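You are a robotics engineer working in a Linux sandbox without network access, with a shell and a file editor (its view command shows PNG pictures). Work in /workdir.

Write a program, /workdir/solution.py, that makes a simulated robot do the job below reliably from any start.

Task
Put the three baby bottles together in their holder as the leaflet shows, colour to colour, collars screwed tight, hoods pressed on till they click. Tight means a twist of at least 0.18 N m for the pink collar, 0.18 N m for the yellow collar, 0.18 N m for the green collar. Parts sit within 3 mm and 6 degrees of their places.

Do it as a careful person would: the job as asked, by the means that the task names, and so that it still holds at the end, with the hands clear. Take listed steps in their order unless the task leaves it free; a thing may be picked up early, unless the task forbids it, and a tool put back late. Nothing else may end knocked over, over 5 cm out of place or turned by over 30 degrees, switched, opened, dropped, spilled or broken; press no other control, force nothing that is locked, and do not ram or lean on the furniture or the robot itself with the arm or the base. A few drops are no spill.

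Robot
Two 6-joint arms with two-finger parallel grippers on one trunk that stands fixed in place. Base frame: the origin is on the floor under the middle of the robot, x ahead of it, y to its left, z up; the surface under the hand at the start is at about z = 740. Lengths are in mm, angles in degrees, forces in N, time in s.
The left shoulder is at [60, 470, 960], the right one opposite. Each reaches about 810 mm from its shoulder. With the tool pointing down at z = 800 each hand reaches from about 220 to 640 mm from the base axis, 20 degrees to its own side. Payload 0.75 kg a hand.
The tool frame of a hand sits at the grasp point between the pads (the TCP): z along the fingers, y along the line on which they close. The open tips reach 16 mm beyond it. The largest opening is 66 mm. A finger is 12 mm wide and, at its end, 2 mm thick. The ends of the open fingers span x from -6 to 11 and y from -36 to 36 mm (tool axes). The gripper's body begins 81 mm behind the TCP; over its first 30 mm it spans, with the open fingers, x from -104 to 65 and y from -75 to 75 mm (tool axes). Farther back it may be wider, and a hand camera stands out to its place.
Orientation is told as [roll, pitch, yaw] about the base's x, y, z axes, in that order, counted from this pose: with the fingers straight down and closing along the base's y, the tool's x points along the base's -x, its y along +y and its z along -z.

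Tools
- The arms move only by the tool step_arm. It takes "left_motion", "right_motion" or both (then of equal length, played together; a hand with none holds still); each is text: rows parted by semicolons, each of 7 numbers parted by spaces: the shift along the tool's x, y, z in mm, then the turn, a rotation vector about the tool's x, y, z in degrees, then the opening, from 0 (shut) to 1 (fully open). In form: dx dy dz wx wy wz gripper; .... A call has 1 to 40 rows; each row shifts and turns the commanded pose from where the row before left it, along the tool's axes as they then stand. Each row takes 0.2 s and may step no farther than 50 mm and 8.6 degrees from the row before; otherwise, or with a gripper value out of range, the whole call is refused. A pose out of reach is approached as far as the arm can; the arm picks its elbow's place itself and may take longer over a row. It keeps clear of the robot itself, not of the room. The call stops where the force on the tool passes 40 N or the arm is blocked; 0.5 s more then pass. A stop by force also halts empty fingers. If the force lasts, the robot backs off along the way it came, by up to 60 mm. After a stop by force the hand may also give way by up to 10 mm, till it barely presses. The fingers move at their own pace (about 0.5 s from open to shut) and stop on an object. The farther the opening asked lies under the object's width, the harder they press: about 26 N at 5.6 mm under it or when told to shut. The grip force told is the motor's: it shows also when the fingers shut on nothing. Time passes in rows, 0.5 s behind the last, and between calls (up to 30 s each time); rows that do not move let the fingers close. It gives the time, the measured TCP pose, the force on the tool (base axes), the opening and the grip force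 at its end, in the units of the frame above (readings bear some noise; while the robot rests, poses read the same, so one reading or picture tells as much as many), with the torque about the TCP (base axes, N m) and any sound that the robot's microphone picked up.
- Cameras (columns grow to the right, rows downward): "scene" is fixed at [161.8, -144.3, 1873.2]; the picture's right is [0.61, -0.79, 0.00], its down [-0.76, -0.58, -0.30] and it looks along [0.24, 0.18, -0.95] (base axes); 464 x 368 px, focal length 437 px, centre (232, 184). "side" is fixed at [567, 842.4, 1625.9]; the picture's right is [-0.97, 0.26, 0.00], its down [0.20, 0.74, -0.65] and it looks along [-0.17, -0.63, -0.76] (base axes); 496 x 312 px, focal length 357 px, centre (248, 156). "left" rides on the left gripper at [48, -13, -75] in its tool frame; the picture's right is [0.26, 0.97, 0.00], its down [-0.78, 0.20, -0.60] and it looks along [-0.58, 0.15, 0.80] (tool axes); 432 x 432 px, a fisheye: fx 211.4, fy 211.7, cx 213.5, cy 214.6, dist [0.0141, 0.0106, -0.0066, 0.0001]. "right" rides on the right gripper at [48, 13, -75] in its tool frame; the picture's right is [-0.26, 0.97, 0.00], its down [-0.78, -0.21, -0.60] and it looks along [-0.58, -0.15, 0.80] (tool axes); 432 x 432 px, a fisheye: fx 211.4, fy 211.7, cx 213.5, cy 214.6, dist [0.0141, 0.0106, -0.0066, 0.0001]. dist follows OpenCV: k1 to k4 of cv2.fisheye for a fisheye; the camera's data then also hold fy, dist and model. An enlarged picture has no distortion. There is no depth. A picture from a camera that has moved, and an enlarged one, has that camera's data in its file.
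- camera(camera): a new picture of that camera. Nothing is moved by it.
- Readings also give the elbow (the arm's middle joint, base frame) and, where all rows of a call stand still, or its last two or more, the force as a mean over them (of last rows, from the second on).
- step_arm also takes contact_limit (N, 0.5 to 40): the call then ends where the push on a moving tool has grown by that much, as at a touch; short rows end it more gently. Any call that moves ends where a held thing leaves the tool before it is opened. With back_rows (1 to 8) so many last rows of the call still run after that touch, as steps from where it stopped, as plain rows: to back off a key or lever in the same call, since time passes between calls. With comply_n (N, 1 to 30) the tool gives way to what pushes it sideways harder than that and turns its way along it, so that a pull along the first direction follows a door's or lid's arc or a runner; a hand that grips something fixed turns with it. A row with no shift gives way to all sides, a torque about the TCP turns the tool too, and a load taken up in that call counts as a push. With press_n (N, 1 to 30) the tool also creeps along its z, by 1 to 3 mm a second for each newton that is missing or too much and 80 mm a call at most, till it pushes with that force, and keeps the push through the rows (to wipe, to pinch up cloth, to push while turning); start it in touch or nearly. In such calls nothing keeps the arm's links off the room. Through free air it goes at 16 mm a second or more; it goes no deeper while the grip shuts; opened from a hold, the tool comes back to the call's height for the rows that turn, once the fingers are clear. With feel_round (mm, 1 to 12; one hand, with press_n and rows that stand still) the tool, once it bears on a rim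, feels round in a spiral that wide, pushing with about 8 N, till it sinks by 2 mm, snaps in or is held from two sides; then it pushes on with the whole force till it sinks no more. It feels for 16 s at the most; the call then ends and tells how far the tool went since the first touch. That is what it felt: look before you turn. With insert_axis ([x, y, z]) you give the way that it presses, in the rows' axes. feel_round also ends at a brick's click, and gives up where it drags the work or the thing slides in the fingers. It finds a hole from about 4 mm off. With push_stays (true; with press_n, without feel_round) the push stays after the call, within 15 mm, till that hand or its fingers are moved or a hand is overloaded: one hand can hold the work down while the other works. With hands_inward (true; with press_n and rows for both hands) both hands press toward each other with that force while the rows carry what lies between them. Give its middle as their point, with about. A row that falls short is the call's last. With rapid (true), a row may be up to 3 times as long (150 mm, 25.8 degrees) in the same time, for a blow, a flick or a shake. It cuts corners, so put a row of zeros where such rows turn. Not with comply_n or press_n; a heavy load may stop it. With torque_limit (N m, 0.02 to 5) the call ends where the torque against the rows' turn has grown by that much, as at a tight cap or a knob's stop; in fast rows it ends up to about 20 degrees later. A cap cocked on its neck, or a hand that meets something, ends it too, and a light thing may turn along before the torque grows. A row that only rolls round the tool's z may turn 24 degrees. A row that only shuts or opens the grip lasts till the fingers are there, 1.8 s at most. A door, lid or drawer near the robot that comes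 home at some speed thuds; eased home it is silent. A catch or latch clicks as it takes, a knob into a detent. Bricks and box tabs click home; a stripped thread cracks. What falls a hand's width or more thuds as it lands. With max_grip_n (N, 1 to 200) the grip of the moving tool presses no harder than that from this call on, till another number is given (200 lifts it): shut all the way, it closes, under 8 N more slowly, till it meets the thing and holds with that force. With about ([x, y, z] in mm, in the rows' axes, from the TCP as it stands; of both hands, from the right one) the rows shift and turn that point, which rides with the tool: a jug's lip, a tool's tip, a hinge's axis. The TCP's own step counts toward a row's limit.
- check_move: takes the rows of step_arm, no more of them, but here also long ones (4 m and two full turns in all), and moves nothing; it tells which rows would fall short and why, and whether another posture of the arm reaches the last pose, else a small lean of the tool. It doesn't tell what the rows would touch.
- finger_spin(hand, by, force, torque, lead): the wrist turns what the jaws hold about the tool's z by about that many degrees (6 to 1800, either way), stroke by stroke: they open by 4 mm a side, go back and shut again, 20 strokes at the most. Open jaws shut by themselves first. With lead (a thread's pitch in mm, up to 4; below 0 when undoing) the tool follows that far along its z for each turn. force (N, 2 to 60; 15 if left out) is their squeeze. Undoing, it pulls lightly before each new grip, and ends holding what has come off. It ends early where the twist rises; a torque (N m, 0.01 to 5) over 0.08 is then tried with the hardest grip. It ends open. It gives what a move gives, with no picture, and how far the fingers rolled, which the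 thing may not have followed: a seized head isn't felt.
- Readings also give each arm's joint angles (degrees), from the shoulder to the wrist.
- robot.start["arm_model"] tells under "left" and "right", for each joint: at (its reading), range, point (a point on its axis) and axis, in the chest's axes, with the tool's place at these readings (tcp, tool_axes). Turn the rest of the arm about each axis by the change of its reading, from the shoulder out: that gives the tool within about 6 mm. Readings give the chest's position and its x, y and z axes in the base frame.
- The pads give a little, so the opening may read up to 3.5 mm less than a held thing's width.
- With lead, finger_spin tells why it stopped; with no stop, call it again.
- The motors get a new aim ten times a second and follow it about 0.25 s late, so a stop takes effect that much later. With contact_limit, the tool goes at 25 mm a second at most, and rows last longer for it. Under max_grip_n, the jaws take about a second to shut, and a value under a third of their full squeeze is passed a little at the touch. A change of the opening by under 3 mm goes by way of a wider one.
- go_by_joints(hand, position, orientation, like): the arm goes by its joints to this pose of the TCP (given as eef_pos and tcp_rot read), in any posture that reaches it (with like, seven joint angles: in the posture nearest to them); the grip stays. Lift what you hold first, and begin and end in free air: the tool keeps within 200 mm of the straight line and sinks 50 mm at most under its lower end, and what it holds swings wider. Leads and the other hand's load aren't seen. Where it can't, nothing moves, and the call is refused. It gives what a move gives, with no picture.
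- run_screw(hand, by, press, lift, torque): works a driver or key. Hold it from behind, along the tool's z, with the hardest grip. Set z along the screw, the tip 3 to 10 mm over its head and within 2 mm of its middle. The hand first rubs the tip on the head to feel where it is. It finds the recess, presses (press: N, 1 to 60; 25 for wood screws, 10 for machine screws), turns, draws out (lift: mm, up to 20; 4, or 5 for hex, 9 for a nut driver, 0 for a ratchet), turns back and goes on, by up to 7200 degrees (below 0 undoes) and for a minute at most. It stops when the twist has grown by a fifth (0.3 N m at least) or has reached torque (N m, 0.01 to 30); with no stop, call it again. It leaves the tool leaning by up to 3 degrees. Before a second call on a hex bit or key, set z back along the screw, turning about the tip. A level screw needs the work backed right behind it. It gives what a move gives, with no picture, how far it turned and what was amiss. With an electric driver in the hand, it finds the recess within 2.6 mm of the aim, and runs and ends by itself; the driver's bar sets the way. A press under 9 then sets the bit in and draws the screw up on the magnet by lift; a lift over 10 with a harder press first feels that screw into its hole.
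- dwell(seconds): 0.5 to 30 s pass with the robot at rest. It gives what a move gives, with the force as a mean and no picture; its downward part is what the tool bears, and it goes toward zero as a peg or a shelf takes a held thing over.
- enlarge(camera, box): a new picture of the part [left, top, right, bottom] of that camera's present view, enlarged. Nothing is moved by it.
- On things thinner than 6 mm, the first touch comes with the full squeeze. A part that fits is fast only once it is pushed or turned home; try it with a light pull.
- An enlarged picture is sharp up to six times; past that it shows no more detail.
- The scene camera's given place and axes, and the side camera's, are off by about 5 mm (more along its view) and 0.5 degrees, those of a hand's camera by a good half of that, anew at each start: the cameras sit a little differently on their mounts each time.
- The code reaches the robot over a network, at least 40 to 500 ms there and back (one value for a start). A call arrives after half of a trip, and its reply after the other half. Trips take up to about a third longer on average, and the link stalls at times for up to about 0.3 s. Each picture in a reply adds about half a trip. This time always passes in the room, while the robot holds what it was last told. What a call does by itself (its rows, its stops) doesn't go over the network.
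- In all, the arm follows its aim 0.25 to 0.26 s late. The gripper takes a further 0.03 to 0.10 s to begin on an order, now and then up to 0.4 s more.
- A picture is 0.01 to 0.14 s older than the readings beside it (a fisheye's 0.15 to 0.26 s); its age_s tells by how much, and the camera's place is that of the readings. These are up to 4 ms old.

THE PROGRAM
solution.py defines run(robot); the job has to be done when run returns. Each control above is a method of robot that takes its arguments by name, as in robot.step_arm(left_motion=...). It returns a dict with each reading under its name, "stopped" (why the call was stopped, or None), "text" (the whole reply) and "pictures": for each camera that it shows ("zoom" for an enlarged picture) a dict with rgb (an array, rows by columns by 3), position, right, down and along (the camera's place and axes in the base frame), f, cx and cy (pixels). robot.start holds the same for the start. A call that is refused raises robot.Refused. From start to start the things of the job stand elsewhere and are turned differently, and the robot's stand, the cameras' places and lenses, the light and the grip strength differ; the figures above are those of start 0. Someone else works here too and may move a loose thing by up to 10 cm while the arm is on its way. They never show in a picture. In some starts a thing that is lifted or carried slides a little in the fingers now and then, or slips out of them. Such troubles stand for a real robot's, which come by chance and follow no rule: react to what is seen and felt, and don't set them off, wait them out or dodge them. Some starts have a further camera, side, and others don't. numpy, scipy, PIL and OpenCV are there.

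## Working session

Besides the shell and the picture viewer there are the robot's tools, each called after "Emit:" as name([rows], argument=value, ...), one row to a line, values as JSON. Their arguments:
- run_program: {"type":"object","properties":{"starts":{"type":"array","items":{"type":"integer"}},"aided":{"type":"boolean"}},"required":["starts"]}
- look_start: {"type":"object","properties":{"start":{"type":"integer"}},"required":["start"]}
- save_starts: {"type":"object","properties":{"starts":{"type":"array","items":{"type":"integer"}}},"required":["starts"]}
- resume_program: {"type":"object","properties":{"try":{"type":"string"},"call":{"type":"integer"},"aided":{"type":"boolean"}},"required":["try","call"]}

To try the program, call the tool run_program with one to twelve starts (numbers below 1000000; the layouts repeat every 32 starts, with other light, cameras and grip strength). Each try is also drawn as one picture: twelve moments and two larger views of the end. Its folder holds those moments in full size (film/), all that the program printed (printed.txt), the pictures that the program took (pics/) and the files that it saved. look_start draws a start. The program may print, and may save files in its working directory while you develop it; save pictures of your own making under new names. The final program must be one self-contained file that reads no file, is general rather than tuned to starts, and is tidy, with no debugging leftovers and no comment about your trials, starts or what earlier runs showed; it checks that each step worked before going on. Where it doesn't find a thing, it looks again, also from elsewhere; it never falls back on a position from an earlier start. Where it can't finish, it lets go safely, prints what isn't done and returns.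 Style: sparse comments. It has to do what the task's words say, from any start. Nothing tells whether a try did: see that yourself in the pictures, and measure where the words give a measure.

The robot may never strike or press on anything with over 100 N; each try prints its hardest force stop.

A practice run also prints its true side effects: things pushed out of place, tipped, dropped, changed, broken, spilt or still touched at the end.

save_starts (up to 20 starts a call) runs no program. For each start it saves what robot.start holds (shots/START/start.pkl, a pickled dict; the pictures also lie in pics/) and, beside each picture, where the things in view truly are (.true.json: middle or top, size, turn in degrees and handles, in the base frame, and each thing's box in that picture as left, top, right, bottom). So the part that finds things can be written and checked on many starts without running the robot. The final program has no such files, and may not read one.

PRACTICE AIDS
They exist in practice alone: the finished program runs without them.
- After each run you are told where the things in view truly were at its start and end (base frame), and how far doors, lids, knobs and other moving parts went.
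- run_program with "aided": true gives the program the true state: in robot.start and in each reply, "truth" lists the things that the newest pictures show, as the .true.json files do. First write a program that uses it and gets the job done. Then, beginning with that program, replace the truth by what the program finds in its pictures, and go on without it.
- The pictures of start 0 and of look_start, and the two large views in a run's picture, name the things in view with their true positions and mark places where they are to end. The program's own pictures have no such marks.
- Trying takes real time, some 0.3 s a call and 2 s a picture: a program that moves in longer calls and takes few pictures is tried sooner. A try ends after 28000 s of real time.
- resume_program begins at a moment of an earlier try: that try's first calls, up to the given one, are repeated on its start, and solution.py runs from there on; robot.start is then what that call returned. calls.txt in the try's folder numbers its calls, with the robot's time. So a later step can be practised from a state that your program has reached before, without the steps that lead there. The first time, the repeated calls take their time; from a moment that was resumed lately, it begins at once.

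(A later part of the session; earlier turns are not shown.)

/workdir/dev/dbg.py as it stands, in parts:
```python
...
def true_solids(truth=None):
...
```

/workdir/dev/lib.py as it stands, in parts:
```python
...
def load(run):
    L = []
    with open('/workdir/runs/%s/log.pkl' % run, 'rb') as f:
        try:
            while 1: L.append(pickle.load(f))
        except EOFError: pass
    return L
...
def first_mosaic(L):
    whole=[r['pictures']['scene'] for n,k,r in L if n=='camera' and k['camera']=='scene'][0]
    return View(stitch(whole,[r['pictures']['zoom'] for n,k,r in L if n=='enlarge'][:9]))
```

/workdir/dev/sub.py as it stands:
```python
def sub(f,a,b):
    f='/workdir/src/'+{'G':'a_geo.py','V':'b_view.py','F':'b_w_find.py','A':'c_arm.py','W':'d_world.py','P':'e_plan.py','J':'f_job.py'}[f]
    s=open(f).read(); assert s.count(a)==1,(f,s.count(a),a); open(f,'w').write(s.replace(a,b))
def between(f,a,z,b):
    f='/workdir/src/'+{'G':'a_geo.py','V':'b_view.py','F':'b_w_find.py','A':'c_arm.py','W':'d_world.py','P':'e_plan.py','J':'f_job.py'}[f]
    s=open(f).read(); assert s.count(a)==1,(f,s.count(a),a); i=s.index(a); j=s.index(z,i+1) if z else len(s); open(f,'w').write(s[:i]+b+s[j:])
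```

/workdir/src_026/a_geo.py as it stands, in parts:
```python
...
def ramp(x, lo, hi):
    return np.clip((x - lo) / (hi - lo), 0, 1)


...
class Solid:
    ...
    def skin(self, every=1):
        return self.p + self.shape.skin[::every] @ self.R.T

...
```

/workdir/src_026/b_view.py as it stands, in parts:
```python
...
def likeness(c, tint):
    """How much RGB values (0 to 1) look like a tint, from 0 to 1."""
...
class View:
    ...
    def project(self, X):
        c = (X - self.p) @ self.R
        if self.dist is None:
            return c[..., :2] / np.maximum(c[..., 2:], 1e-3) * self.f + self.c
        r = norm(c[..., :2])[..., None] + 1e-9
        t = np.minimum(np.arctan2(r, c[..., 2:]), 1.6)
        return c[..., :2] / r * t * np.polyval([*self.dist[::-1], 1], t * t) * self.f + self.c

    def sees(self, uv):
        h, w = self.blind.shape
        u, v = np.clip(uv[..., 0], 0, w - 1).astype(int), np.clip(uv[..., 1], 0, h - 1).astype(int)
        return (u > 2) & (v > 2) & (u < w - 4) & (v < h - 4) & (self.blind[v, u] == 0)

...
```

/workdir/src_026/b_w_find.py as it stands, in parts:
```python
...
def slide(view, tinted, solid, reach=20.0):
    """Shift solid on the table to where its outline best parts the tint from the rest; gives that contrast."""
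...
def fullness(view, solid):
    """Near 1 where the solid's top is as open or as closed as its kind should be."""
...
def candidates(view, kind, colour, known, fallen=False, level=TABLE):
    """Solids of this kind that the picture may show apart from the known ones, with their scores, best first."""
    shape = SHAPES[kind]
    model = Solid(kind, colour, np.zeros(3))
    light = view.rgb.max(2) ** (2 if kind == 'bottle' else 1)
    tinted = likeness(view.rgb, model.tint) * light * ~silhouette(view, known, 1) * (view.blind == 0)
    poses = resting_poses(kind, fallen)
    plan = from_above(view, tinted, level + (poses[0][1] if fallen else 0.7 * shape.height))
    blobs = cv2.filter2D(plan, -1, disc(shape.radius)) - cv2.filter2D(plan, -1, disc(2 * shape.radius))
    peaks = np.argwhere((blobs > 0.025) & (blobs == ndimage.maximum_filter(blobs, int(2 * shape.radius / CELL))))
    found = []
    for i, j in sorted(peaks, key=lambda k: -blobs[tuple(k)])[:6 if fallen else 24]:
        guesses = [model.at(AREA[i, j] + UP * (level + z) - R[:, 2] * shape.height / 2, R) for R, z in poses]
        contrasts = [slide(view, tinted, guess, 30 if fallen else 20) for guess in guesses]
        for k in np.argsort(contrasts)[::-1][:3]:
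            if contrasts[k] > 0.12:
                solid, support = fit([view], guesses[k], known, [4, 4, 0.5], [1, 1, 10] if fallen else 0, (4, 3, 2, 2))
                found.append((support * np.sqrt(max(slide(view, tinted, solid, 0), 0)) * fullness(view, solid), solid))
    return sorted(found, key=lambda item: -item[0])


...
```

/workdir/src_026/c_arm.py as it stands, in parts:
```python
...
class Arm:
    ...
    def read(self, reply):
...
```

```bash
cd /workdir && cat dev/fake.py dev/dbg.py dev/main_dbg.py dev/sum.py dev/tr.sh dev/replay.py
```

```text
# kinematic stand-in for the robot: tests logic and planning only.  usage: fake.py layout...
exec(open('/workdir/dev/lib.py').read())
import time, traceback, json
sketch=lambda *a:None
RGB={'pink':(.85,.3,.5),'yellow':(.85,.68,.12),'green':(.2,.65,.28),'white':(.8,.78,.75),'blue':(.15,.42,.8),'amber':(.75,.45,.1)}
def render(view,solids,arm=None):
    h,w=view.blind.shape; im=np.zeros((h,w,3),np.uint8); im[:]=(95,55,33); polys=[]
    a=heading(np.arange(0,361,12))
    for s in solids:
        pr=s.shape.profile
        if s.kind=='bottle': pr=np.insert(pr,3,[(27,64),(27,73)],0)
        if ((s.middle-view.p)@view.R)[2]<5: continue
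        for (r0,z0),(r1,z1) in zip(pr,np.roll(pr,-1,0)):
            if r0==r1==0: continue
            A=s.p+(a*r0+UP*z0)@s.R.T; B=s.p+(a*r1+UP*z1)@s.R.T
            Q=np.stack([A[:-1],A[1:],B[1:],B[:-1]],1); n=unit((unit(a[:-1]+a[1:])*(z1-z0)-UP*(r1-r0))@s.R.T); c=Q.mean(1)
            col=np.array(RGB[s.colour if (s.kind=='bottle' and z0==64) else s.tint]); uv=np.round(view.project(Q).clip(-2e3,4e3)*16).astype(np.int32)
            sh=(0.72+0.28*n[:,2])*(0.2 if s.kind=='collar' and z1<=z0 and z0<24.9 and r0<22.5 else 1)
            for i in np.nonzero(np.sum(n*(view.p-c),1)>0)[0]: polys.append((norm(c[i]-view.p),uv[i],col*sh[i]*255))
    for s in solids:
        if s.kind=='collar' and s.lean<5 and s.p[2]<745: polys.append((1e5,np.round(view.project(s.p+a*24).clip(-2e3,4e3)*16).astype(np.int32),np.array([12.,8,5])))
    for d,uv,c in sorted(polys,key=lambda x:-x[0]): cv2.fillConvexPoly(im,uv,c.tolist(),cv2.LINE_8,4)
    if arm:
        p,R=arm.forward(arm.q)
        for side,pair in itertools.product((1,-1),zip(FINGER,FINGER[1:])):
            C=[(x,side*(arm.width/2+t),z) for z,lo,hi,th in pair for x in (lo+1,hi-1) for t in (0,th)]
            cv2.fillConvexPoly(im,cv2.convexHull(np.round(view.project(p+np.array(C)@R.T)).astype(np.int32)),(15,15,15))
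    return cv2.GaussianBlur(im,(0,0),0.7)
class Sim:
    Refused=type("Refused",(Exception,),{})
    def __init__(s,n,event=None):
        s.start=pickle.load(open('/workdir/shots/%d/start.pkl'%n,'rb')); s.event=event
        tr=json.load(open([os.path.join(d,f) for d,_,fs in os.walk('/workdir/shots/%d'%n) for f in fs if f.endswith('scene.true.json')][0]))
        s.T=true_solids(TRUTHS[n])
        for t in s.T:
            if getattr(t,'tilt',0)>30: m=t.middle; t.R=rot_z(t.yaw)@rot_y(75); t.p=np.r_[m[:2],0]-t.axis*34; t.p[2]+=740-t.skin()[:,2].min()
        s.held={}; s.w={'left':66,'right':66}; s.rows=0; s.calls=0; s.pics=0; s.hits={}; s.grips=0
    def step_arm(s,torque_limit=None,**k):
        (key,text),=k.items(); side=key[:-7]; arm=s.job.world.arms[side=='right']; s.calls+=1
        rows=np.array([r.split() for r in text.split(';')],float); assert len(rows)<=40 and norm(rows[:,:3]).max()<50 and norm(rows[:,3:6]).max()<8.6,rows; s.rows+=len(rows)+4
        q0=arm.q; q=arm.planned; p0,R0=arm.forward(q0); p,R=arm.forward(q); g=rows[-1,6]; r={'stopped':None}
        if np.minimum(q-JOINT_LO,JOINT_HI-q).min()<-1.5: s.hits['limit']=q.round()
        if side in s.held:
            t,hp,hR=s.held[side]
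            if torque_limit:
                t.turned=getattr(t,'turned',0)+(bearing(R0[:,1])-bearing(R[:,1])+20)%360-20; t.p[2]=851-min(t.turned,546)/91
                if t.turned>546: r['stopped']='torque'
            elif not hasattr(t,'turned'): t.p,t.R=p+R@hp,R@hR
            if t.kind=='hood' and abs(t.p[2]-862.5)<2: r['heard']='snap'
            if s.event and s.event(s,t,side): pass
            elif g>0:
                del s.held[side]
                if not hasattr(t,'turned'):
                    t.R=np.eye(3); t.p[2]=740 if t.p[2]<746 else 740+SEATS[t.kind].height
        if g==0 and side not in s.held and s.w[side]>1:
            s.w[side]=0
            for t in s.T:
                if t.kind!='ring' and norm(grip_point(t)-p-R@pad(t.kind))<(16 if t.kind=='collar' else 5) and (t.kind!='collar' or not any(o.kind=='hood' and norm(o.p-t.p)<25 for o in s.T)):
                    s.held[side]=t,R.T@(t.p-p),R.T@t.R; s.w[side]=2*GRIPS[t.kind].radius-2.5; s.grips+=1
        elif g>0: s.w[side]=66*g
        r.update({side+'_eef_pos':p,side+'_tcp_rot':Rotation.from_matrix(R@DOWN).as_euler('xyz',degrees=True),side+'_width':s.w[side],side+'_contact_force':[0,0,arm.push or 0],side+'_torque':[0,0,0]})
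        return r
    def camera(s,camera):
        s.pics+=1; pic=dict(s.start['pictures'][camera]); v=View(pic); arm=None
        if camera!='scene':
            arm=s.job.world.arms[camera=='right']; v.p,v.R,_=arm.camera(np.zeros(20))
        else: s.big=dict(pic,rgb=np.zeros((1104,1392,3),np.uint8),f=3*pic['f'],cx=3*pic['cx'],cy=3*pic['cy']); s.big['rgb']=render(View(s.big),s.T)
        pic['rgb']=render(v,s.T,arm); s.last=pic['rgb']; return {'pictures':{camera:pic}}
    def enlarge(s,camera,box):
        l,t,r,b=[3*x for x in box]; return {'pictures':{'zoom':dict(s.big,rgb=s.big['rgb'][t:b,l:r],cx=s.big['cx']-l,cy=s.big['cy']-t)}}
TRUTHS={n:load('020_start%d'%n)[0][2]['truth'] for n in range(12)}
for n in range(12,16):
    T={}
    for d,_,fs in list(os.walk('/workdir/shots/%d'%n))+list(os.walk('/workdir/shots/%d'%(n+32))):
        for f in fs:
            if f.endswith('.true.json'):
                j=json.load(open(os.path.join(d,f)))
                for t in (j if isinstance(j,list) else j['things']): T[t['name'],round(t['centre'][0]/30),round(t['centre'][1]/30)]=t
    TRUTHS[n]=list(T.values())
def go(n,event=None):
    sim=Sim(n,event); job=sim.job=Job(sim); t0=time.process_time(); note('=====',n); global MOVES; MOVES=[]
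    try: job.run()
    except Exception: print(''.join(traceback.format_exc().splitlines(True)[-7:])); cv2.imwrite('/tmp/last.png',sim.last[...,::-1])
    print(n,len(sim.T),[len(s) for s in job.world.stacks],'calls',sim.calls,'pics',sim.pics,'sim %ds'%(sim.rows/5),'cpu %ds'%(time.process_time()-t0),sim.hits,' '.join(MOVES),flush=True)
_note=note
def note(*a):
    _note(*a)
    if a[0]=='TAKE': MOVES.append('%s%s%d'%(a[1].kind[0],a[4][0].upper(),a[6]))
    if a[0]=='STROKE': MOVES.append('(%s%d:%d)'%(a[3][0].upper(),a[5],a[9]))
if __name__=='__main__':
    for n in sys.argv[1:]: go(int(n))


import pickle, time
LOG = []
_f = open('trace.txt', 'w')
np.set_printoptions(precision=1, suppress=True, linewidth=200)
def note(*a):
    print('[%d]' % Tap.n, *a, file=_f, flush=True)
class Tap:
    n = 0
    truth = None
    replay = None
    def __init__(self, robot):
        self._r = robot; self.start = robot.start; self.Refused = robot.Refused; self._old = []
        if Tap.replay:
            with open('/workdir/runs/%s/log.pkl' % Tap.replay[0], 'rb') as f:
                self._old = [pickle.load(f) for _ in range(Tap.replay[1] + 1)]
            self.start = self._old.pop(0)[2]
        Tap.truth = self.start.get('truth')
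        self._log = open('log.pkl', 'wb'); pickle.dump(('start', {}, self.start), self._log)
    def __getattr__(self, name):
        def call(**k):
            if self._old:
                n0, k0, r = self._old.pop(0); assert n0 == name, (n0, name, Tap.n)
            else:
                r = getattr(self._r, name)(**k)
            Tap.n += 1
            if r.get('truth'): Tap.truth = r['truth']
            pickle.dump((name, k, r), self._log); self._log.flush()
            odd = [l for l in r['text'].split('\n') if not l.startswith(('t:', 'left_', 'right_', 'chest', 'left joints', 'right joints', 'taken', 'stops so far')) and 'it has an f' not in l]
            if odd: note('  >>', name, ' | '.join(odd))
            return r
        return call
def true_solids(truth=None):
    out = []
    for t in truth or Tap.truth:
        n = t['name']; c = np.array(t['centre'], float); col = n.replace('-', ' ').split()[0]
        if 'holder' in n:
            out += [Solid('ring', col, c - [0, 0, 19] + heading(t['yaw']) * k * RING_PITCH) for col, k in (('pink', -1), ('yellow', 0), ('green', 1))]
            continue
        kind = ([k for k in SHAPES if k in n and k != 'plate'] or [None])[0]
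        if kind is None or 'brush' in n or 'rack' in n: continue
        s = Solid(kind, col if col in COLOURS else None, c - UP * SHAPES[kind].height / 2); s.tilt = t['tilt']; s.yaw = t['yaw']; out.append(s)
    for s in out:
        if abs(s.p[2] - TABLE) < 0.8: s.p[2] = TABLE
    return out
def truth_near(p, r=45):
    return ' '.join('%s(%d %d %d y%d t%d)' % (t['name'].split()[-1][:3], *t['centre'][:2], t['foot_top_z'][0], t['yaw'], t['tilt']) for t in Tap.truth or [] if norm(np.array(t['centre'][:2]) - p[:2]) < r)
def sketch(view, solids, name, scale=2):
    if Tap.replay and Tap.n <= Tap.replay[1]: return
    im = cv2.resize((view.rgb[..., ::-1] ** 0.8 * 255).astype(np.uint8), None, fx=scale, fy=scale, interpolation=cv2.INTER_CUBIC)
    b = cv2.resize(view.blind, None, fx=scale, fy=scale, interpolation=cv2.INTER_NEAREST)
    im[cv2.morphologyEx(b, cv2.MORPH_GRADIENT, np.ones((2, 2))) > 0] = (90, 0, 90)
    for s in solids:
        for u in view.outline(s, solids)[1]:
            cv2.circle(im, tuple(np.round((u + 0.5) * scale - 0.5).astype(int)), 1, (255, 255, 0) if s.kind != 'vent' else (0, 0, 255), -1)
    cv2.imwrite('v%04d_%s.jpg' % (Tap.n, name.replace(' ', '_')), im)


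def run(robot):
    import traceback
    try:
        Job(Tap(robot)).run()
    except Exception as e:
        note('CRASH', traceback.format_exc())
        print('CRASH', repr(e)[:200])
# sum.py runs...: one compact line per event
import sys,re
def nums(s): return [float(x) for x in re.findall(r'-?\d+\.?\d*(?:e-?\d+)?',s)]
mode=sys.argv[1]
for run in sys.argv[2:]:
    out=[]; F=0
    for l in open('/workdir/runs/%s/trace.txt'%run):
        m=re.match(r'\[(\d+)\] +(.*)',l)
        if not m: continue
        n,l=m.groups(); w=l.split()
        if w[0] in('TROUBLE','CHANGED','CRASH'): out.append('\n  !%s %s\n  '%(n,' '.join(w[1:])[:70]))
        if 'p' in mode:
            if w[0]=='PUT': out.append('| %s:%s%s'%(n,[x for x in w if x in('bottle','vent','teat','collar','hood')][0][0],w[w.index('tilt')+1]))
            if w[0]=='down':
                v=nums(l); out.append('ok' if v[2]<2.8 and (not out[-1].startswith('(') ) and 'h' not in out[-1] or 'snap' in l else '(%.1f %.1f %.0f F%d)'%(*v[:3],v[5]))
            if w[0]=='held':
                v=nums(l)
                if v[1]>v[0]+.05 or max(v[:2])<.4: out.append('SLID%s[%.2f %.2f %.1fmm %.0f°]'%(n,v[0],v[1],sum(x*x for x in v[8:11])**.5,sum(x*x for x in v[11:14])**.5))
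        if 's' in mode:
            if w[0]=='STROKE': out.append(('\n  ' if 'SEEN' in out[-1:] or not any(w[1] in o for o in out) else '')+('%s %s:'%(n,w[1]) if not any(w[1] in o for o in out) else '')+'|t%s'%w[w.index('tilt')+1]); F=0
            if w[0]=='collar' and w[1]=='grip':
                y=dict((k,int(v)) for k,v in re.findall(r'(\w+)\(\S+ \S+ \S+ y(-?\d+)',l)); out.append('w%.0f'%float(w[2])+(' d%d'%((y['col']-y['bot'])%360) if 'col' in y and 'bot' in y else ''))
            if w[0]=='pressed': F=nums(l)
            if w[0]=='twist':
                v=nums(l.split('stopped')[0]); out.append(('P%d/%d '%(F[0],F[3]) if F else '')+'%d°F%dT%d%s'%(v[1],v[4],v[7],' TQ' if 'torque' in l else ' FORCE' if 'force' in l else ' STOP' if 'stopped' in l else ''))
            if w[0]=='inspect' and w[2]=='collar':
                y=dict((k,int(v)) for k,v in re.findall(r'(\w+)\(\S+ \S+ \S+ y(-?\d+)',l))
                if any(w[1] in o for o in out) and 'col' in y and 'bot' in y: out.append('=d%d'%((y['col']-y['bot'])%360))
    print(run,*out)
#!/bin/bash
# tr.sh run [pattern]: condensed trace
grep -E "${2:-TAKE|PUT|STROKE|grip|down|inspect|twist|pressed|TROUBLE|CHANGED|lost|>>|held}" /workdir/runs/$1/trace.txt | sed -E 's/ +/ /g; s/\[ /[/g; s/ \]/]/g' | cut -c1-${3:-170}
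# exec this; replay(run, n) runs the present src on the log's first n calls and gives the Job
exec(open('/workdir/dev/lib.py').read())
class End(BaseException): pass
class Log:
    Refused=type("Refused",(Exception,),{})
    def __init__(s,L,n): s.start=L[0][2]; s.L=L[1:n+1]
    def __getattr__(s,name):
        def call(**k):
            if not s.L or s.L[0][0]!=name: raise End
            Tap.n+=1; r=s.L.pop(0)[2]; Tap.truth=r.get('truth') or Tap.truth; return r
        return call
_sketch=sketch; sketch=lambda *a:None
def replay(run,n):
    Tap.n=0; job=Job(Log(load(run),n))
    try: job.run()
    except End: pass
    print('replayed to',Tap.n); return job
def ground_picture(w):
    g=w.ground(); return np.dstack([g.clutter-740,(g.clutter-740)*3,(g.tight-740)*3]).clip(0,255)[::-1,::-1].astype(np.uint8)
```

```bash
cd /workdir && ls runs | tail -22 | tr '\n' ' '; echo; cat dev/lib.py dev/scores.py dev/mosaics.py; ls /tmp/mos | wc -l; python3 dev/sum.py p runs 2>/dev/null; python3 dev/sum.py p 026_start43 026_start45 | cut -c1-300 | head -30
```

```text
022_start3 023_start3 024_start0 024_start3 024_start5 024_start8 025_start33 025_start34 025_start37 025_start39 025_start41 025_start42 026_start32 026_start35 026_start36 026_start38 026_start40 026_start43 026_start44 026_start45 026_start46 026_start47 
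import sys, pickle, os
os.chdir('/tmp')
src = ''.join(open('/workdir/src/' + f).read() for f in sorted(os.listdir('/workdir/src')) if f.endswith('.py'))
exec(src + open('/workdir/dev/dbg.py').read())
os.chdir('/workdir')
def load(run):
    L = []
    with open('/workdir/runs/%s/log.pkl' % run, 'rb') as f:
        try:
            while 1: L.append(pickle.load(f))
        except EOFError: pass
    return L
class Fake:
    def __init__(self, start): self.start = start
def first_mosaic(L):
    whole=[r['pictures']['scene'] for n,k,r in L if n=='camera' and k['camera']=='scene'][0]
    return View(stitch(whole,[r['pictures']['zoom'] for n,k,r in L if n=='enlarge'][:9]))
exec(open('/workdir/dev/lib.py').read())
import glob
class Rep:
    def __init__(s,L): s.start=L[0][2]; s.q=[r for n,k,r in L if n in('camera','enlarge')]
    def camera(s,**k): return s.q.pop(0)
    enlarge=camera
sketch=lambda *a:None
kinds=sys.argv[2:]
for f in sorted(glob.glob('/tmp/mos/*.pkl'))[int(sys.argv[1])::2]:
    L=pickle.load(open(f,'rb')); w=World(Rep(L)); T=true_solids(L[0][2]['truth'])+true_solids([r for n,k,r in L if n=='camera'][0]['truth'])
    w.search=lambda *a,**k:None; v=w.look_from_above(); out=[]
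    for kind in kinds:
        good,bad={},[0,0]
        for col in (COLOURS if kind in('collar','hood') else [None]):
            for lying in (False,True):
                for sc,s in candidates(v,kind,col,w.standing(),lying):
                    t=[t for t in T if t.kind==kind and (col is None or t.colour==col) and norm((t.middle-s.middle)[:2])<25]
                    if t and lying==(t[0].tilt>30): k=tuple(np.round(t[0].middle[:2]/20)); good[k]=max(good.get(k,0),sc)
                    elif not t: bad[lying]=max(bad[lying],sc)
        out.append('%s %s / %.2f %.2f'%(kind[0],' '.join('%.2f'%x for x in sorted(good.values())),*bad))
    print(f[9:-4],' | '.join(out),flush=True)
# store the first scene mosaic of each run with its truth
exec(open('/workdir/dev/lib.py').read())
os.makedirs('/tmp/mos',exist_ok=True)
for run in sys.argv[1:]:
    L=[]
    with open('/workdir/runs/%s/log.pkl'%run,'rb') as f:
        for i in range(30):
            try: L.append(pickle.load(f))
            except EOFError: break
    pickle.dump(L,open('/tmp/mos/%s.pkl'%run,'wb'))
32
026_start43 | 35:b12 (-0.2 -0.5 24 F5) (2.4 -2.2 0 F9) | 59:b6 ok | 77:b24 ok | 97:v0 ok 
  !110 the vent isn't where it was
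   | 132:v6 ok 
  !143 no hand can bring the vent to its place
   
  !147 no hand can bring the vent to its place
   
  !151 no hand can bring the vent to its place
   
  !155 no hand can bring the vent to its place
   
  !159 no hand can bring the vent to its place
   
  !163 no hand can bring the vent to its place
   
  !167 no hand can bring the vent to its place
   
  !171 no hand can bring the vent to its place
   
  !175 no hand can bring the vent to its place
   
  !179 no hand can bring the vent to its place
   
  !183 no hand can bring the vent to its place
   
  !187 no hand can bring the vent to its place
   
  !191 no hand can bring the vent to its place
   
  !195 no hand can bring the vent to its place
```

```bash
cd /workdir && grep -E "found|missed|TROUBLE|CHANGED" runs/026_start43/trace.txt | head -40 | cut -c1-150; ls runs/026_start43/v01[0-5]*; echo; grep -E "found|missed|TROUBLE|CHANGED" runs/026_start45/trace.txt | head -30 | cut -c1-150; python3 - <<'E'
exec(open('/workdir/dev/lib.py').read())
for run in ('026_start43','026_start45','025_start37','024_start5'):
    L=load(run)
    seen={}
    for i,(n,k,r) in enumerate(L[:200]):
        for t in r.get('truth') or []:
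            if t['tilt']>20: seen[t['name'],tuple(np.round(t['centre'])),round(t['yaw']),round(t['tilt'])]=i
    print(run,seen)
E
```

```text
[13] found green hood [553.3  71.5 740. ] 0
[13] found pink hood [ 446.8 -120.3  740. ] 0
[13] found yellow hood [541.4 -85.5 740. ] 0
[13] found yellow collar [ 334.4 -285.   740. ] 0
[13] found vent [286.9 456.4 740. ] 0
[13] found bottle [616.2 492.3 740. ] 0
[13] found vent [344.9 590.  740. ] 0
[13] found pink collar [305.2 132.3 740. ] 0
[13] found vent [591.6 597.6 740. ] 0
[13] found green collar [ 429.5 -303.1  740. ] 0
[13] found bottle [278.3 276.2 740. ] 0
[13] found teat [ 517.3 -216.5  740. ] 0
[13] found teat [ 621.4 -121.6  740. ] 0
[13] found bottle [424.3 445.1 740. ] 0
[13] found teat [ 275.5 -108.3  740. ] 0
[110] TROUBLE the vent isn't where it was
[123] found vent [425.9 384.7 744.9] 75
[125] found vent [384.5 389.9 807.4] 161
[143] TROUBLE no hand can bring the vent to its place
[147] found vent [385.5 389.7 807.3] 161
[147] TROUBLE no hand can bring the vent to its place
[151] found vent [384.  389.3 807.2] 161
[151] TROUBLE no hand can bring the vent to its place
[155] found vent [383.9 389.7 807.3] 161
[155] TROUBLE no hand can bring the vent to its place
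[159] found vent [384.8 389.4 807.4] 161
[159] TROUBLE no hand can bring the vent to its place
[163] found vent [384.8 389.3 807.3] 161
[163] TROUBLE no hand can bring the vent to its place
[167] found vent [385.2 390.1 807.3] 161
[167] TROUBLE no hand can bring the vent to its place
[171] found vent [382.6 389.9 807.4] 161
[171] TROUBLE no hand can bring the vent to its place
[175] found vent [385.1 389.3 807.2] 161
[175] TROUBLE no hand can bring the vent to its place
[179] found vent [384.7 389.8 807.3] 161
[179] TROUBLE no hand can bring the vent to its place
[183] found vent [384.8 389.4 807.2] 161
[183] TROUBLE no hand can bring the vent to its place
[187] found vent [385.6 389.5 807.2] 161
runs/026_start43/v0101_left.jpg
runs/026_start43/v0108_left.jpg
runs/026_start43/v0110_left.jpg
runs/026_start43/v0123_scene.jpg
runs/026_start43/v0125_left.jpg
runs/026_start43/v0127_left.jpg
runs/026_start43/v0130_left.jpg
runs/026_start43/v0134_left.jpg
runs/026_start43/v0136_left.jpg
runs/026_start43/v0143_left.jpg
runs/026_start43/v0147_left.jpg
runs/026_start43/v0151_left.jpg
runs/026_start43/v0155_left.jpg
runs/026_start43/v0159_left.jpg

[13] found pink hood [ 519.1 -168.   740. ] 0
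[13] found green hood [ 683.7 -175.6  740. ] 0
[13] found yellow hood [ 629.9 -314.6  740. ] 0
[13] found yellow collar [306.4  17.8 739.9] 0
[13] found bottle [351.2 374.9 740. ] 0
[13] found bottle [537.2 217.1 740. ] 0
[13] found vent [336.  468.3 740. ] 0
[13] found bottle [449.  486.2 740. ] 0
[13] found pink collar [ 452.9 -259.4  740. ] 0
[13] found green collar [ 412.8 -166.7  740. ] 0
[13] found vent [458.9 386.7 740. ] 0
[13] found teat [304.8 -99.1 740. ] 0
[13] found teat [483.3 -61.  740. ] 0
[13] found teat [377.3 -35.6 740. ] 0
[13] found vent [578.2 461.1 744.2] 74
[84] found vent [570.  459.  744.9] 75
[120] TROUBLE no hand can bring the vent to its place
[124] found vent [569.8 459.7 745. ] 75
[124] TROUBLE no hand can bring the vent to its place
[128] found vent [570.4 459.2 744.6] 75
[128] TROUBLE no hand can bring the vent to its place
[132] found vent [570.4 459.7 745.1] 75
[132] TROUBLE no hand can bring the vent to its place
[136] found vent [570.5 459.7 744.7] 75
[136] TROUBLE no hand can bring the vent to its place
[140] found vent [570.6 459.3 744.6] 75
[140] TROUBLE no hand can bring the vent to its place
[144] found vent [570.5 459.3 744.4] 74
[144] TROUBLE no hand can bring the vent to its place
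[148] found vent [570.4 459.4 744.7] 75
026_start43 {('vent tube', (np.float64(402.0), np.float64(392.0), np.float64(753.0)), 6, 75): 199}
026_start45 {('vent tube', (np.float64(599.0), np.float64(448.0), np.float64(753.0)), -80, 75): 199}
025_start37 {('vent tube', (np.float64(440.0), np.float64(486.0), np.float64(753.0)), 128, 75): 130, ('vent tube', (np.float64(439.0), np.float64(486.0), np.float64(768.0)), 127, 75): 131}
024_start5 {('vent tube', (np.float64(440.0), np.float64(486.0), np.float64(753.0)), 128, 75): 142}
```

```bash
cd /workdir && cat dev/mont.py; python3 dev/mont.py 3 480 runs/026_start43/v0123_scene.jpg runs/026_start43/v0125_left.jpg runs/026_start43/v0143_left.jpg runs/026_start45/v0013_scene.jpg runs/026_start45/v0084_left.jpg runs/026_start45/v0124_left.jpg
```

```text
import sys,cv2,numpy as np,os
def mont(files,out='/tmp/m.png',cols=4,h=432):
    ims=[]
    im=cv2.imread(files[0]); H=int(np.ceil(h*im.shape[0]/im.shape[1]))
    for f in files:
        im=cv2.imread(f); s=min(h/im.shape[1],H/im.shape[0]); im=cv2.resize(im,None,fx=s,fy=s,interpolation=cv2.INTER_CUBIC if s>1 else cv2.INTER_AREA)[:H,:h]
        c=np.zeros((H,h,3),np.uint8); c[:im.shape[0],:im.shape[1]]=im
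        cv2.putText(c,os.path.basename(f)[:-4],(3,14),0,0.5,(0,255,255),1); ims.append(c)
    cols=min(cols,len(ims))
    while len(ims)%cols: ims.append(np.zeros((H,h,3),np.uint8))
    cv2.imwrite(out,np.vstack([np.hstack(ims[i:i+cols]) for i in range(0,len(ims),cols)]))
if __name__=='__main__':
    mont(sys.argv[3:],cols=int(sys.argv[1]),h=int(sys.argv[2]))
```

View /tmp/m.png

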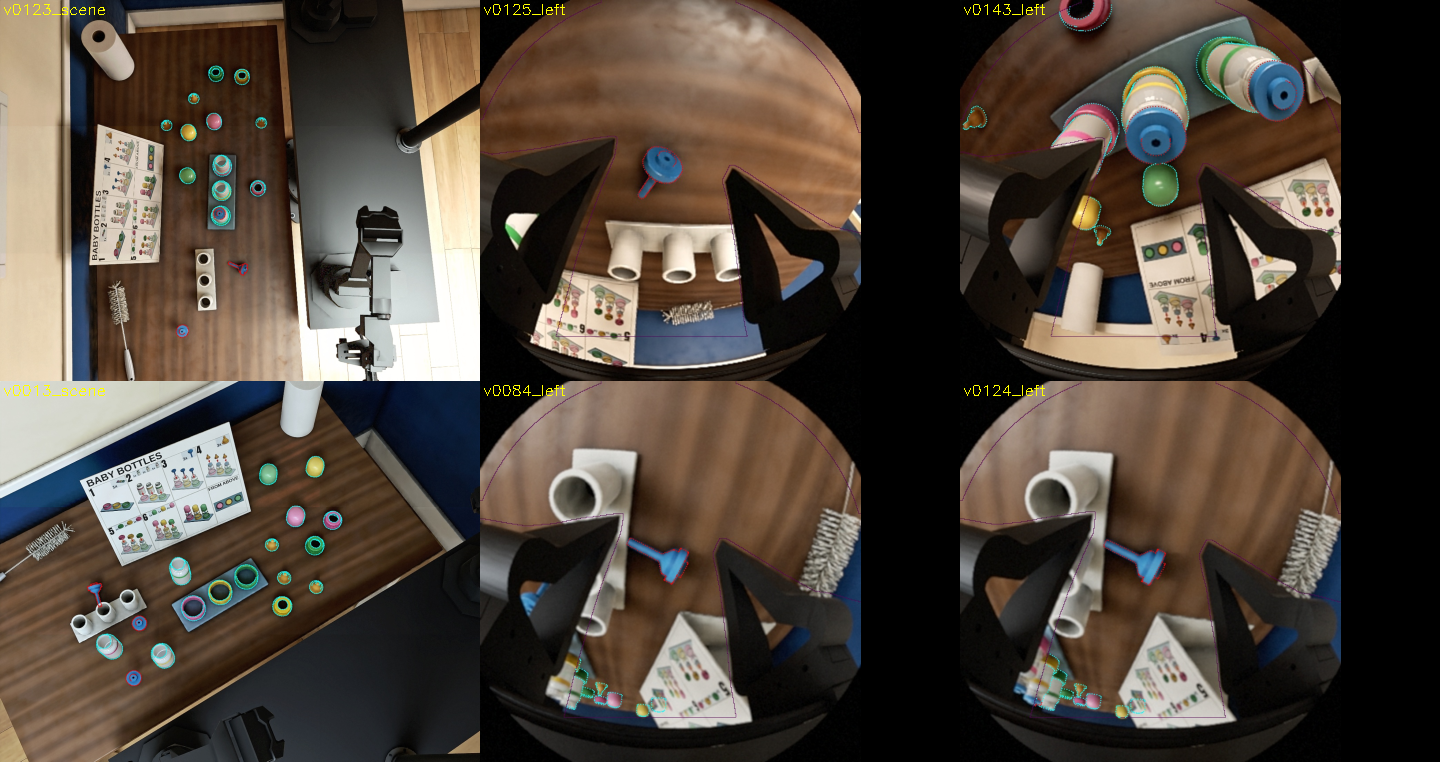

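```bash
cd /workdir && export OMP_NUM_THREADS=1 OPENBLAS_NUM_THREADS=1; ls /tmp/mos | tr '\n' ' '; (python3 dev/scores.py 0 bottle > /tmp/s0.txt & python3 dev/scores.py 1 bottle > /tmp/s1.txt; wait); sort /tmp/s0.txt /tmp/s1.txt
```

```text
020_start0.pkl 020_start1.pkl 020_start10.pkl 020_start11.pkl 020_start2.pkl 020_start3.pkl 020_start4.pkl 020_start5.pkl 020_start6.pkl 020_start7.pkl 020_start8.pkl 020_start9.pkl 024_start0.pkl 024_start3.pkl 024_start5.pkl 024_start8.pkl 025_start33.pkl 025_start34.pkl 025_start37.pkl 025_start39.pkl 025_start41.pkl 025_start42.pkl 026_start32.pkl 026_start35.pkl 026_start36.pkl 026_start38.pkl 026_start40.pkl 026_start43.pkl 026_start44.pkl 026_start45.pkl 026_start46.pkl 026_start47.pkl 020_start0 b 0.66 0.68 0.71 / 0.26 0.46
020_start1 b 0.55 0.65 0.66 / 0.16 0.23
020_start10 b 0.68 0.70 0.76 / 0.21 0.19
020_start11 b 0.65 0.68 0.74 / 0.25 0.22
020_start2 b 0.40 0.46 0.70 / 0.27 0.28
020_start3 b 0.69 0.70 0.71 / 0.17 0.24
020_start4 b 0.67 0.68 0.69 / 0.20 0.20
020_start5 b 0.68 0.70 0.70 / 0.18 0.17
020_start6 b 0.56 0.59 0.67 / 0.37 0.17
020_start7 b 0.66 0.70 0.70 / 0.26 0.36
020_start8 b 0.58 0.66 0.71 / 0.18 0.24
020_start9 b 0.70 0.71 0.72 / 0.22 0.23
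024_start0 b 0.67 0.69 0.71 / 0.26 0.45
024_start3 b 0.69 0.70 0.71 / 0.17 0.24
024_start5 b 0.67 0.70 0.71 / 0.17 0.15
024_start8 b 0.58 0.67 0.71 / 0.16 0.25
025_start33 b 0.73 0.73 0.74 / 0.31 0.29
025_start34 b 0.56 0.63 0.68 / 0.26 0.25
025_start37 b 0.65 0.72 0.73 / 0.19 0.27
025_start39 b 0.61 0.69 0.74 / 0.20 0.19
025_start41 b 0.73 0.73 0.73 / 0.19 0.35
025_start42 b 0.57 / 0.12 0.19
026_start32 b 0.63 0.66 0.67 / 0.26 0.42
026_start35 b 0.68 0.70 0.73 / 0.24 0.25
026_start36 b 0.68 0.70 0.72 / 0.28 0.25
026_start38 b 0.59 0.65 / 0.25 0.22
026_start40 b  / 0.15 0.15
026_start43 b 0.53 0.56 0.66 / 0.21 0.21
026_start44 b 0.51 0.58 0.59 / 0.21 0.20
026_start45 b 0.66 0.67 0.72 / 0.20 0.28
026_start46 b 0.42 0.43 0.57 / 0.22 0.74
026_start47 b 0.67 0.70 0.71 / 0.28 0.25
```

```bash
cd /workdir && python3 dev/mont.py 2 700 runs/026_start40/v0013_scene.jpg runs/026_start46/v0013_scene.jpg runs/025_start42/v0013_scene.jpg runs/026_start38/v0013_scene.jpg
```

```text
[ WARN:0@0.044] global loadsave.cpp:275 findDecoder imread_('runs/025_start42/v0013_scene.jpg'): can't open/read file: check file path/integrity
Traceback (most recent call last):
  File "/workdir/dev/mont.py", line 13, in <module>
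    mont(sys.argv[3:],cols=int(sys.argv[1]),h=int(sys.argv[2]))
    ~~~~^^^^^^^^^^^^^^^^^^^^^^^^^^^^^^^^^^^^^^^^^^^^^^^^^^^^^^^
  File "/workdir/dev/mont.py", line 6, in mont
    im=cv2.imread(f); s=min(h/im.shape[1],H/im.shape[0]); im=cv2.resize(im,None,fx=s,fy=s,interpolation=cv2.INTER_CUBIC if s>1 else cv2.INTER_AREA)[:H,:h]
                              ^^^^^^^^
AttributeError: 'NoneType' object has no attribute 'shape'
```

View /tmp/m.png

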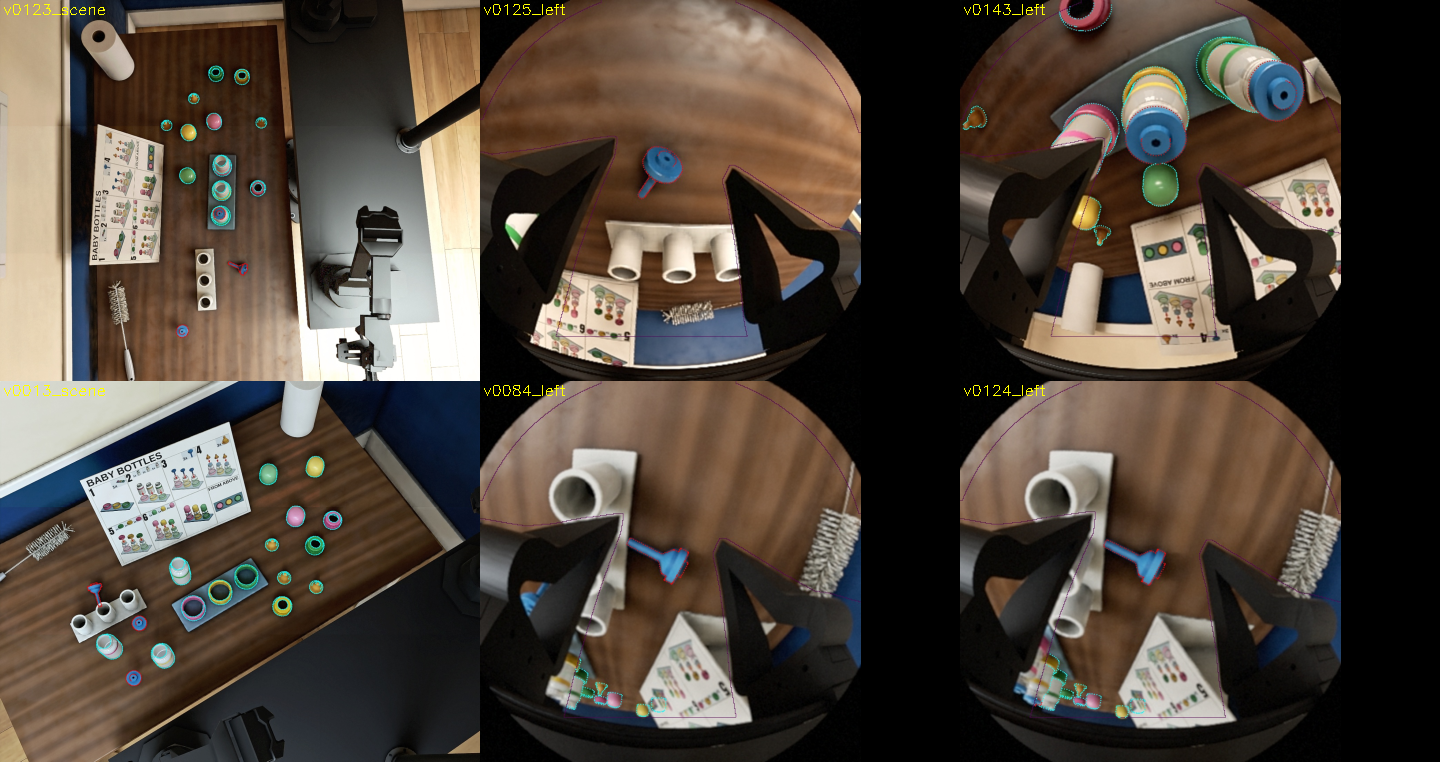

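```bash
cd /workdir && python3 dev/mont.py 2 640 $(for r in 026_start40 026_start46 025_start42 026_start38; do ls runs/$r/v*_scene.jpg | head -1; done) && echo ok
```

```text
ok
```

View /tmp/m.png

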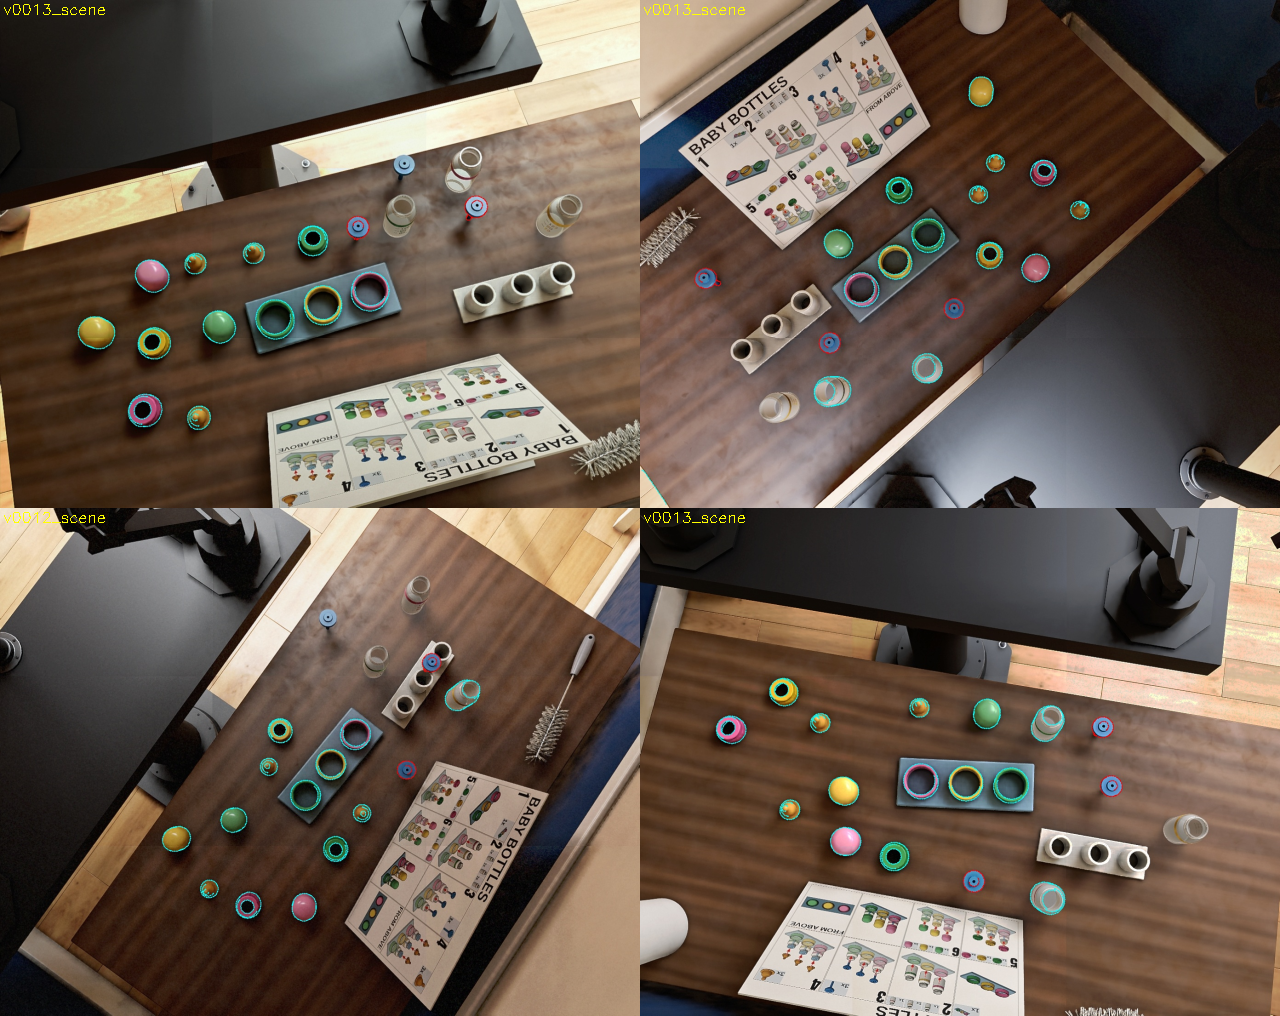

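```bash
cd /workdir && export OMP_NUM_THREADS=1 OPENBLAS_NUM_THREADS=1; cat > /tmp/e1.py <<'E'
exec(open('/workdir/dev/sub.py').read())
sub('F','(blobs > 0.025)','(blobs > 0.008)')
sub('F','if contrasts[k] > 0.12:','if contrasts[k] > 0.06:')
sub('F',"""                found.append((support * np.sqrt(max(slide(view, tinted, solid, 0), 0)) * fullness(view, solid), solid))
""","""                shown = ramp(view.sees(view.project(solid.skin(10))).mean(), 0.4, 0.8)
                found.append((shown * support * np.sqrt(max(slide(view, tinted, solid, 0), 0)) * fullness(view, solid), solid))
""")
E
python3 /tmp/e1.py; time (python3 dev/scores.py 0 bottle vent > /tmp/s0.txt & python3 dev/scores.py 1 bottle vent > /tmp/s1.txt; wait); sort /tmp/s0.txt /tmp/s1.txt | grep -v ^024
```

```text
020_start0 b 0.66 0.68 0.71 / 0.26 0.18 | v 0.53 0.56 0.63 / 0.03 0.07
020_start1 b 0.55 0.65 0.66 / 0.16 0.23 | v 0.57 0.61 0.62 / 0.08 0.29
020_start10 b 0.68 0.70 0.76 / 0.21 0.15 | v 0.50 0.53 0.58 / 0.06 0.27
020_start11 b 0.65 0.68 0.74 / 0.25 0.22 | v 0.56 0.61 0.61 / 0.08 0.35
020_start2 b 0.40 0.46 0.70 / 0.27 0.28 | v 0.54 0.58 0.58 / 0.00 0.31
020_start3 b 0.69 0.70 0.71 / 0.17 0.24 | v 0.57 0.61 0.63 / 0.03 0.31
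020_start4 b 0.67 0.68 0.69 / 0.20 0.20 | v 0.59 0.67 0.68 / 0.07 0.09
020_start5 b 0.68 0.70 0.70 / 0.18 0.17 | v 0.55 0.61 0.69 / 0.11 0.17
020_start6 b 0.56 0.59 0.67 / 0.37 0.17 | v 0.66 0.66 0.71 / 0.00 0.00
020_start7 b 0.66 0.70 0.70 / 0.16 0.36 | v 0.59 0.62 0.63 / 0.07 0.10
020_start8 b 0.58 0.66 0.71 / 0.18 0.24 | v 0.64 0.65 0.67 / 0.05 0.00
020_start9 b 0.70 0.71 0.72 / 0.22 0.23 | v 0.59 0.60 0.60 / 0.02 0.33
025_start33 b 0.73 0.73 0.74 / 0.31 0.29 | v 0.61 0.65 0.66 / 0.03 0.35
025_start34 b 0.56 0.63 0.68 / 0.22 0.25 | v 0.60 0.61 0.64 / 0.05 0.33
025_start37 b 0.65 0.72 0.73 / 0.17 0.27 | v 0.61 0.65 0.72 / 0.06 0.08
025_start39 b 0.61 0.69 0.74 / 0.20 0.19 | v 0.60 0.71 0.71 / 0.10 0.18
025_start41 b 0.73 0.73 0.73 / 0.19 0.26 | v 0.59 0.63 0.64 / 0.10 0.13
025_start42 b 0.57 / 0.12 0.19 | v 0.10 0.56 0.62 / 0.00 0.00
026_start32 b 0.63 0.66 0.67 / 0.26 0.23 | v 0.59 0.62 0.62 / 0.10 0.32
026_start35 b 0.68 0.70 0.73 / 0.24 0.25 | v 0.56 0.60 0.62 / 0.01 0.29
026_start36 b 0.68 0.70 0.72 / 0.28 0.17 | v 0.67 0.69 0.72 / 0.05 0.06
026_start38 b 0.59 0.65 / 0.25 0.22 | v 0.60 0.63 0.69 / 0.03 0.04
026_start40 b 0.05 / 0.15 0.15 | v 0.25 0.44 0.62 / 0.03 0.32
026_start43 b 0.53 0.56 0.66 / 0.21 0.21 | v 0.60 0.65 0.68 / 0.06 0.33
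026_start44 b 0.51 0.58 0.59 / 0.19 0.20 | v 0.66 0.68 0.68 / 0.11 0.37
026_start45 b 0.66 0.67 0.72 / 0.20 0.28 | v 0.60 0.62 0.67 / 0.16 0.32
026_start46 b 0.42 0.43 0.57 / 0.22 0.17 | v 0.61 0.69 0.69 / 0.00 0.00
026_start47 b 0.67 0.70 0.71 / 0.28 0.25 | v 0.54 0.61 0.62 / 0.07 0.33
real	1m6.310s
user	2m7.774s
sys	0m0.566s
```

```bash
cd /workdir && export OMP_NUM_THREADS=1 OPENBLAS_NUM_THREADS=1; cat > /tmp/e2.py <<'E'
exec(open('/workdir/dev/lib.py').read())
ims=[]
for run in ('026_start40','025_start42','026_start38'):
    L=pickle.load(open('/tmp/mos/%s.pkl'%run,'rb')); v=first_mosaic(L); T=true_solids([r for n,k,r in L if n=='camera'][0]['truth'])
    row=[[],[]]
    for t in T:
        if t.kind=='bottle':
            u,w=v.project(t.middle).astype(int); c=v.rgb[w-75:w+75,u-75:u+75]
            row[0].append(c); row[1].append(np.dstack([likeness(c,'white')]*3))
            mid=c[60:90,60:90].reshape(-1,3); edge=np.vstack([c[:8].reshape(-1,3),c[-8:].reshape(-1,3)])
            print(run,np.round(np.median(mid,0)*255),np.round(np.median(edge,0)*255))
    ims.append(np.hstack(row[0]+row[1]))
cv2.imwrite('/tmp/m.png',cv2.resize(np.vstack(ims)[...,::-1]*255,None,fx=1.4,fy=1.4))
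E
python3 /tmp/e2.py
```

```text
026_start40 [104.  91.  77.] [155. 191. 195.]
026_start40 [126. 115.  94.] [132. 106.  85.]
026_start40 [108.  98.  80.] [88. 73. 62.]
025_start42 [113.  99.  91.] [121.  91.  77.]
025_start42 [123. 109.  98.] [68. 46. 33.]
025_start42 [114. 104.  94.] [108.  86.  72.]
026_start38 [127. 123. 120.] [78. 51. 35.]
026_start38 [123. 114. 104.] [108.  81.  66.]
026_start38 [132. 124. 112.] [82. 56. 42.][ WARN:0@0.882] global loadsave.cpp:1063 imwrite_ Unsupported depth image for selected encoder is fallbacked to CV_8U.
```

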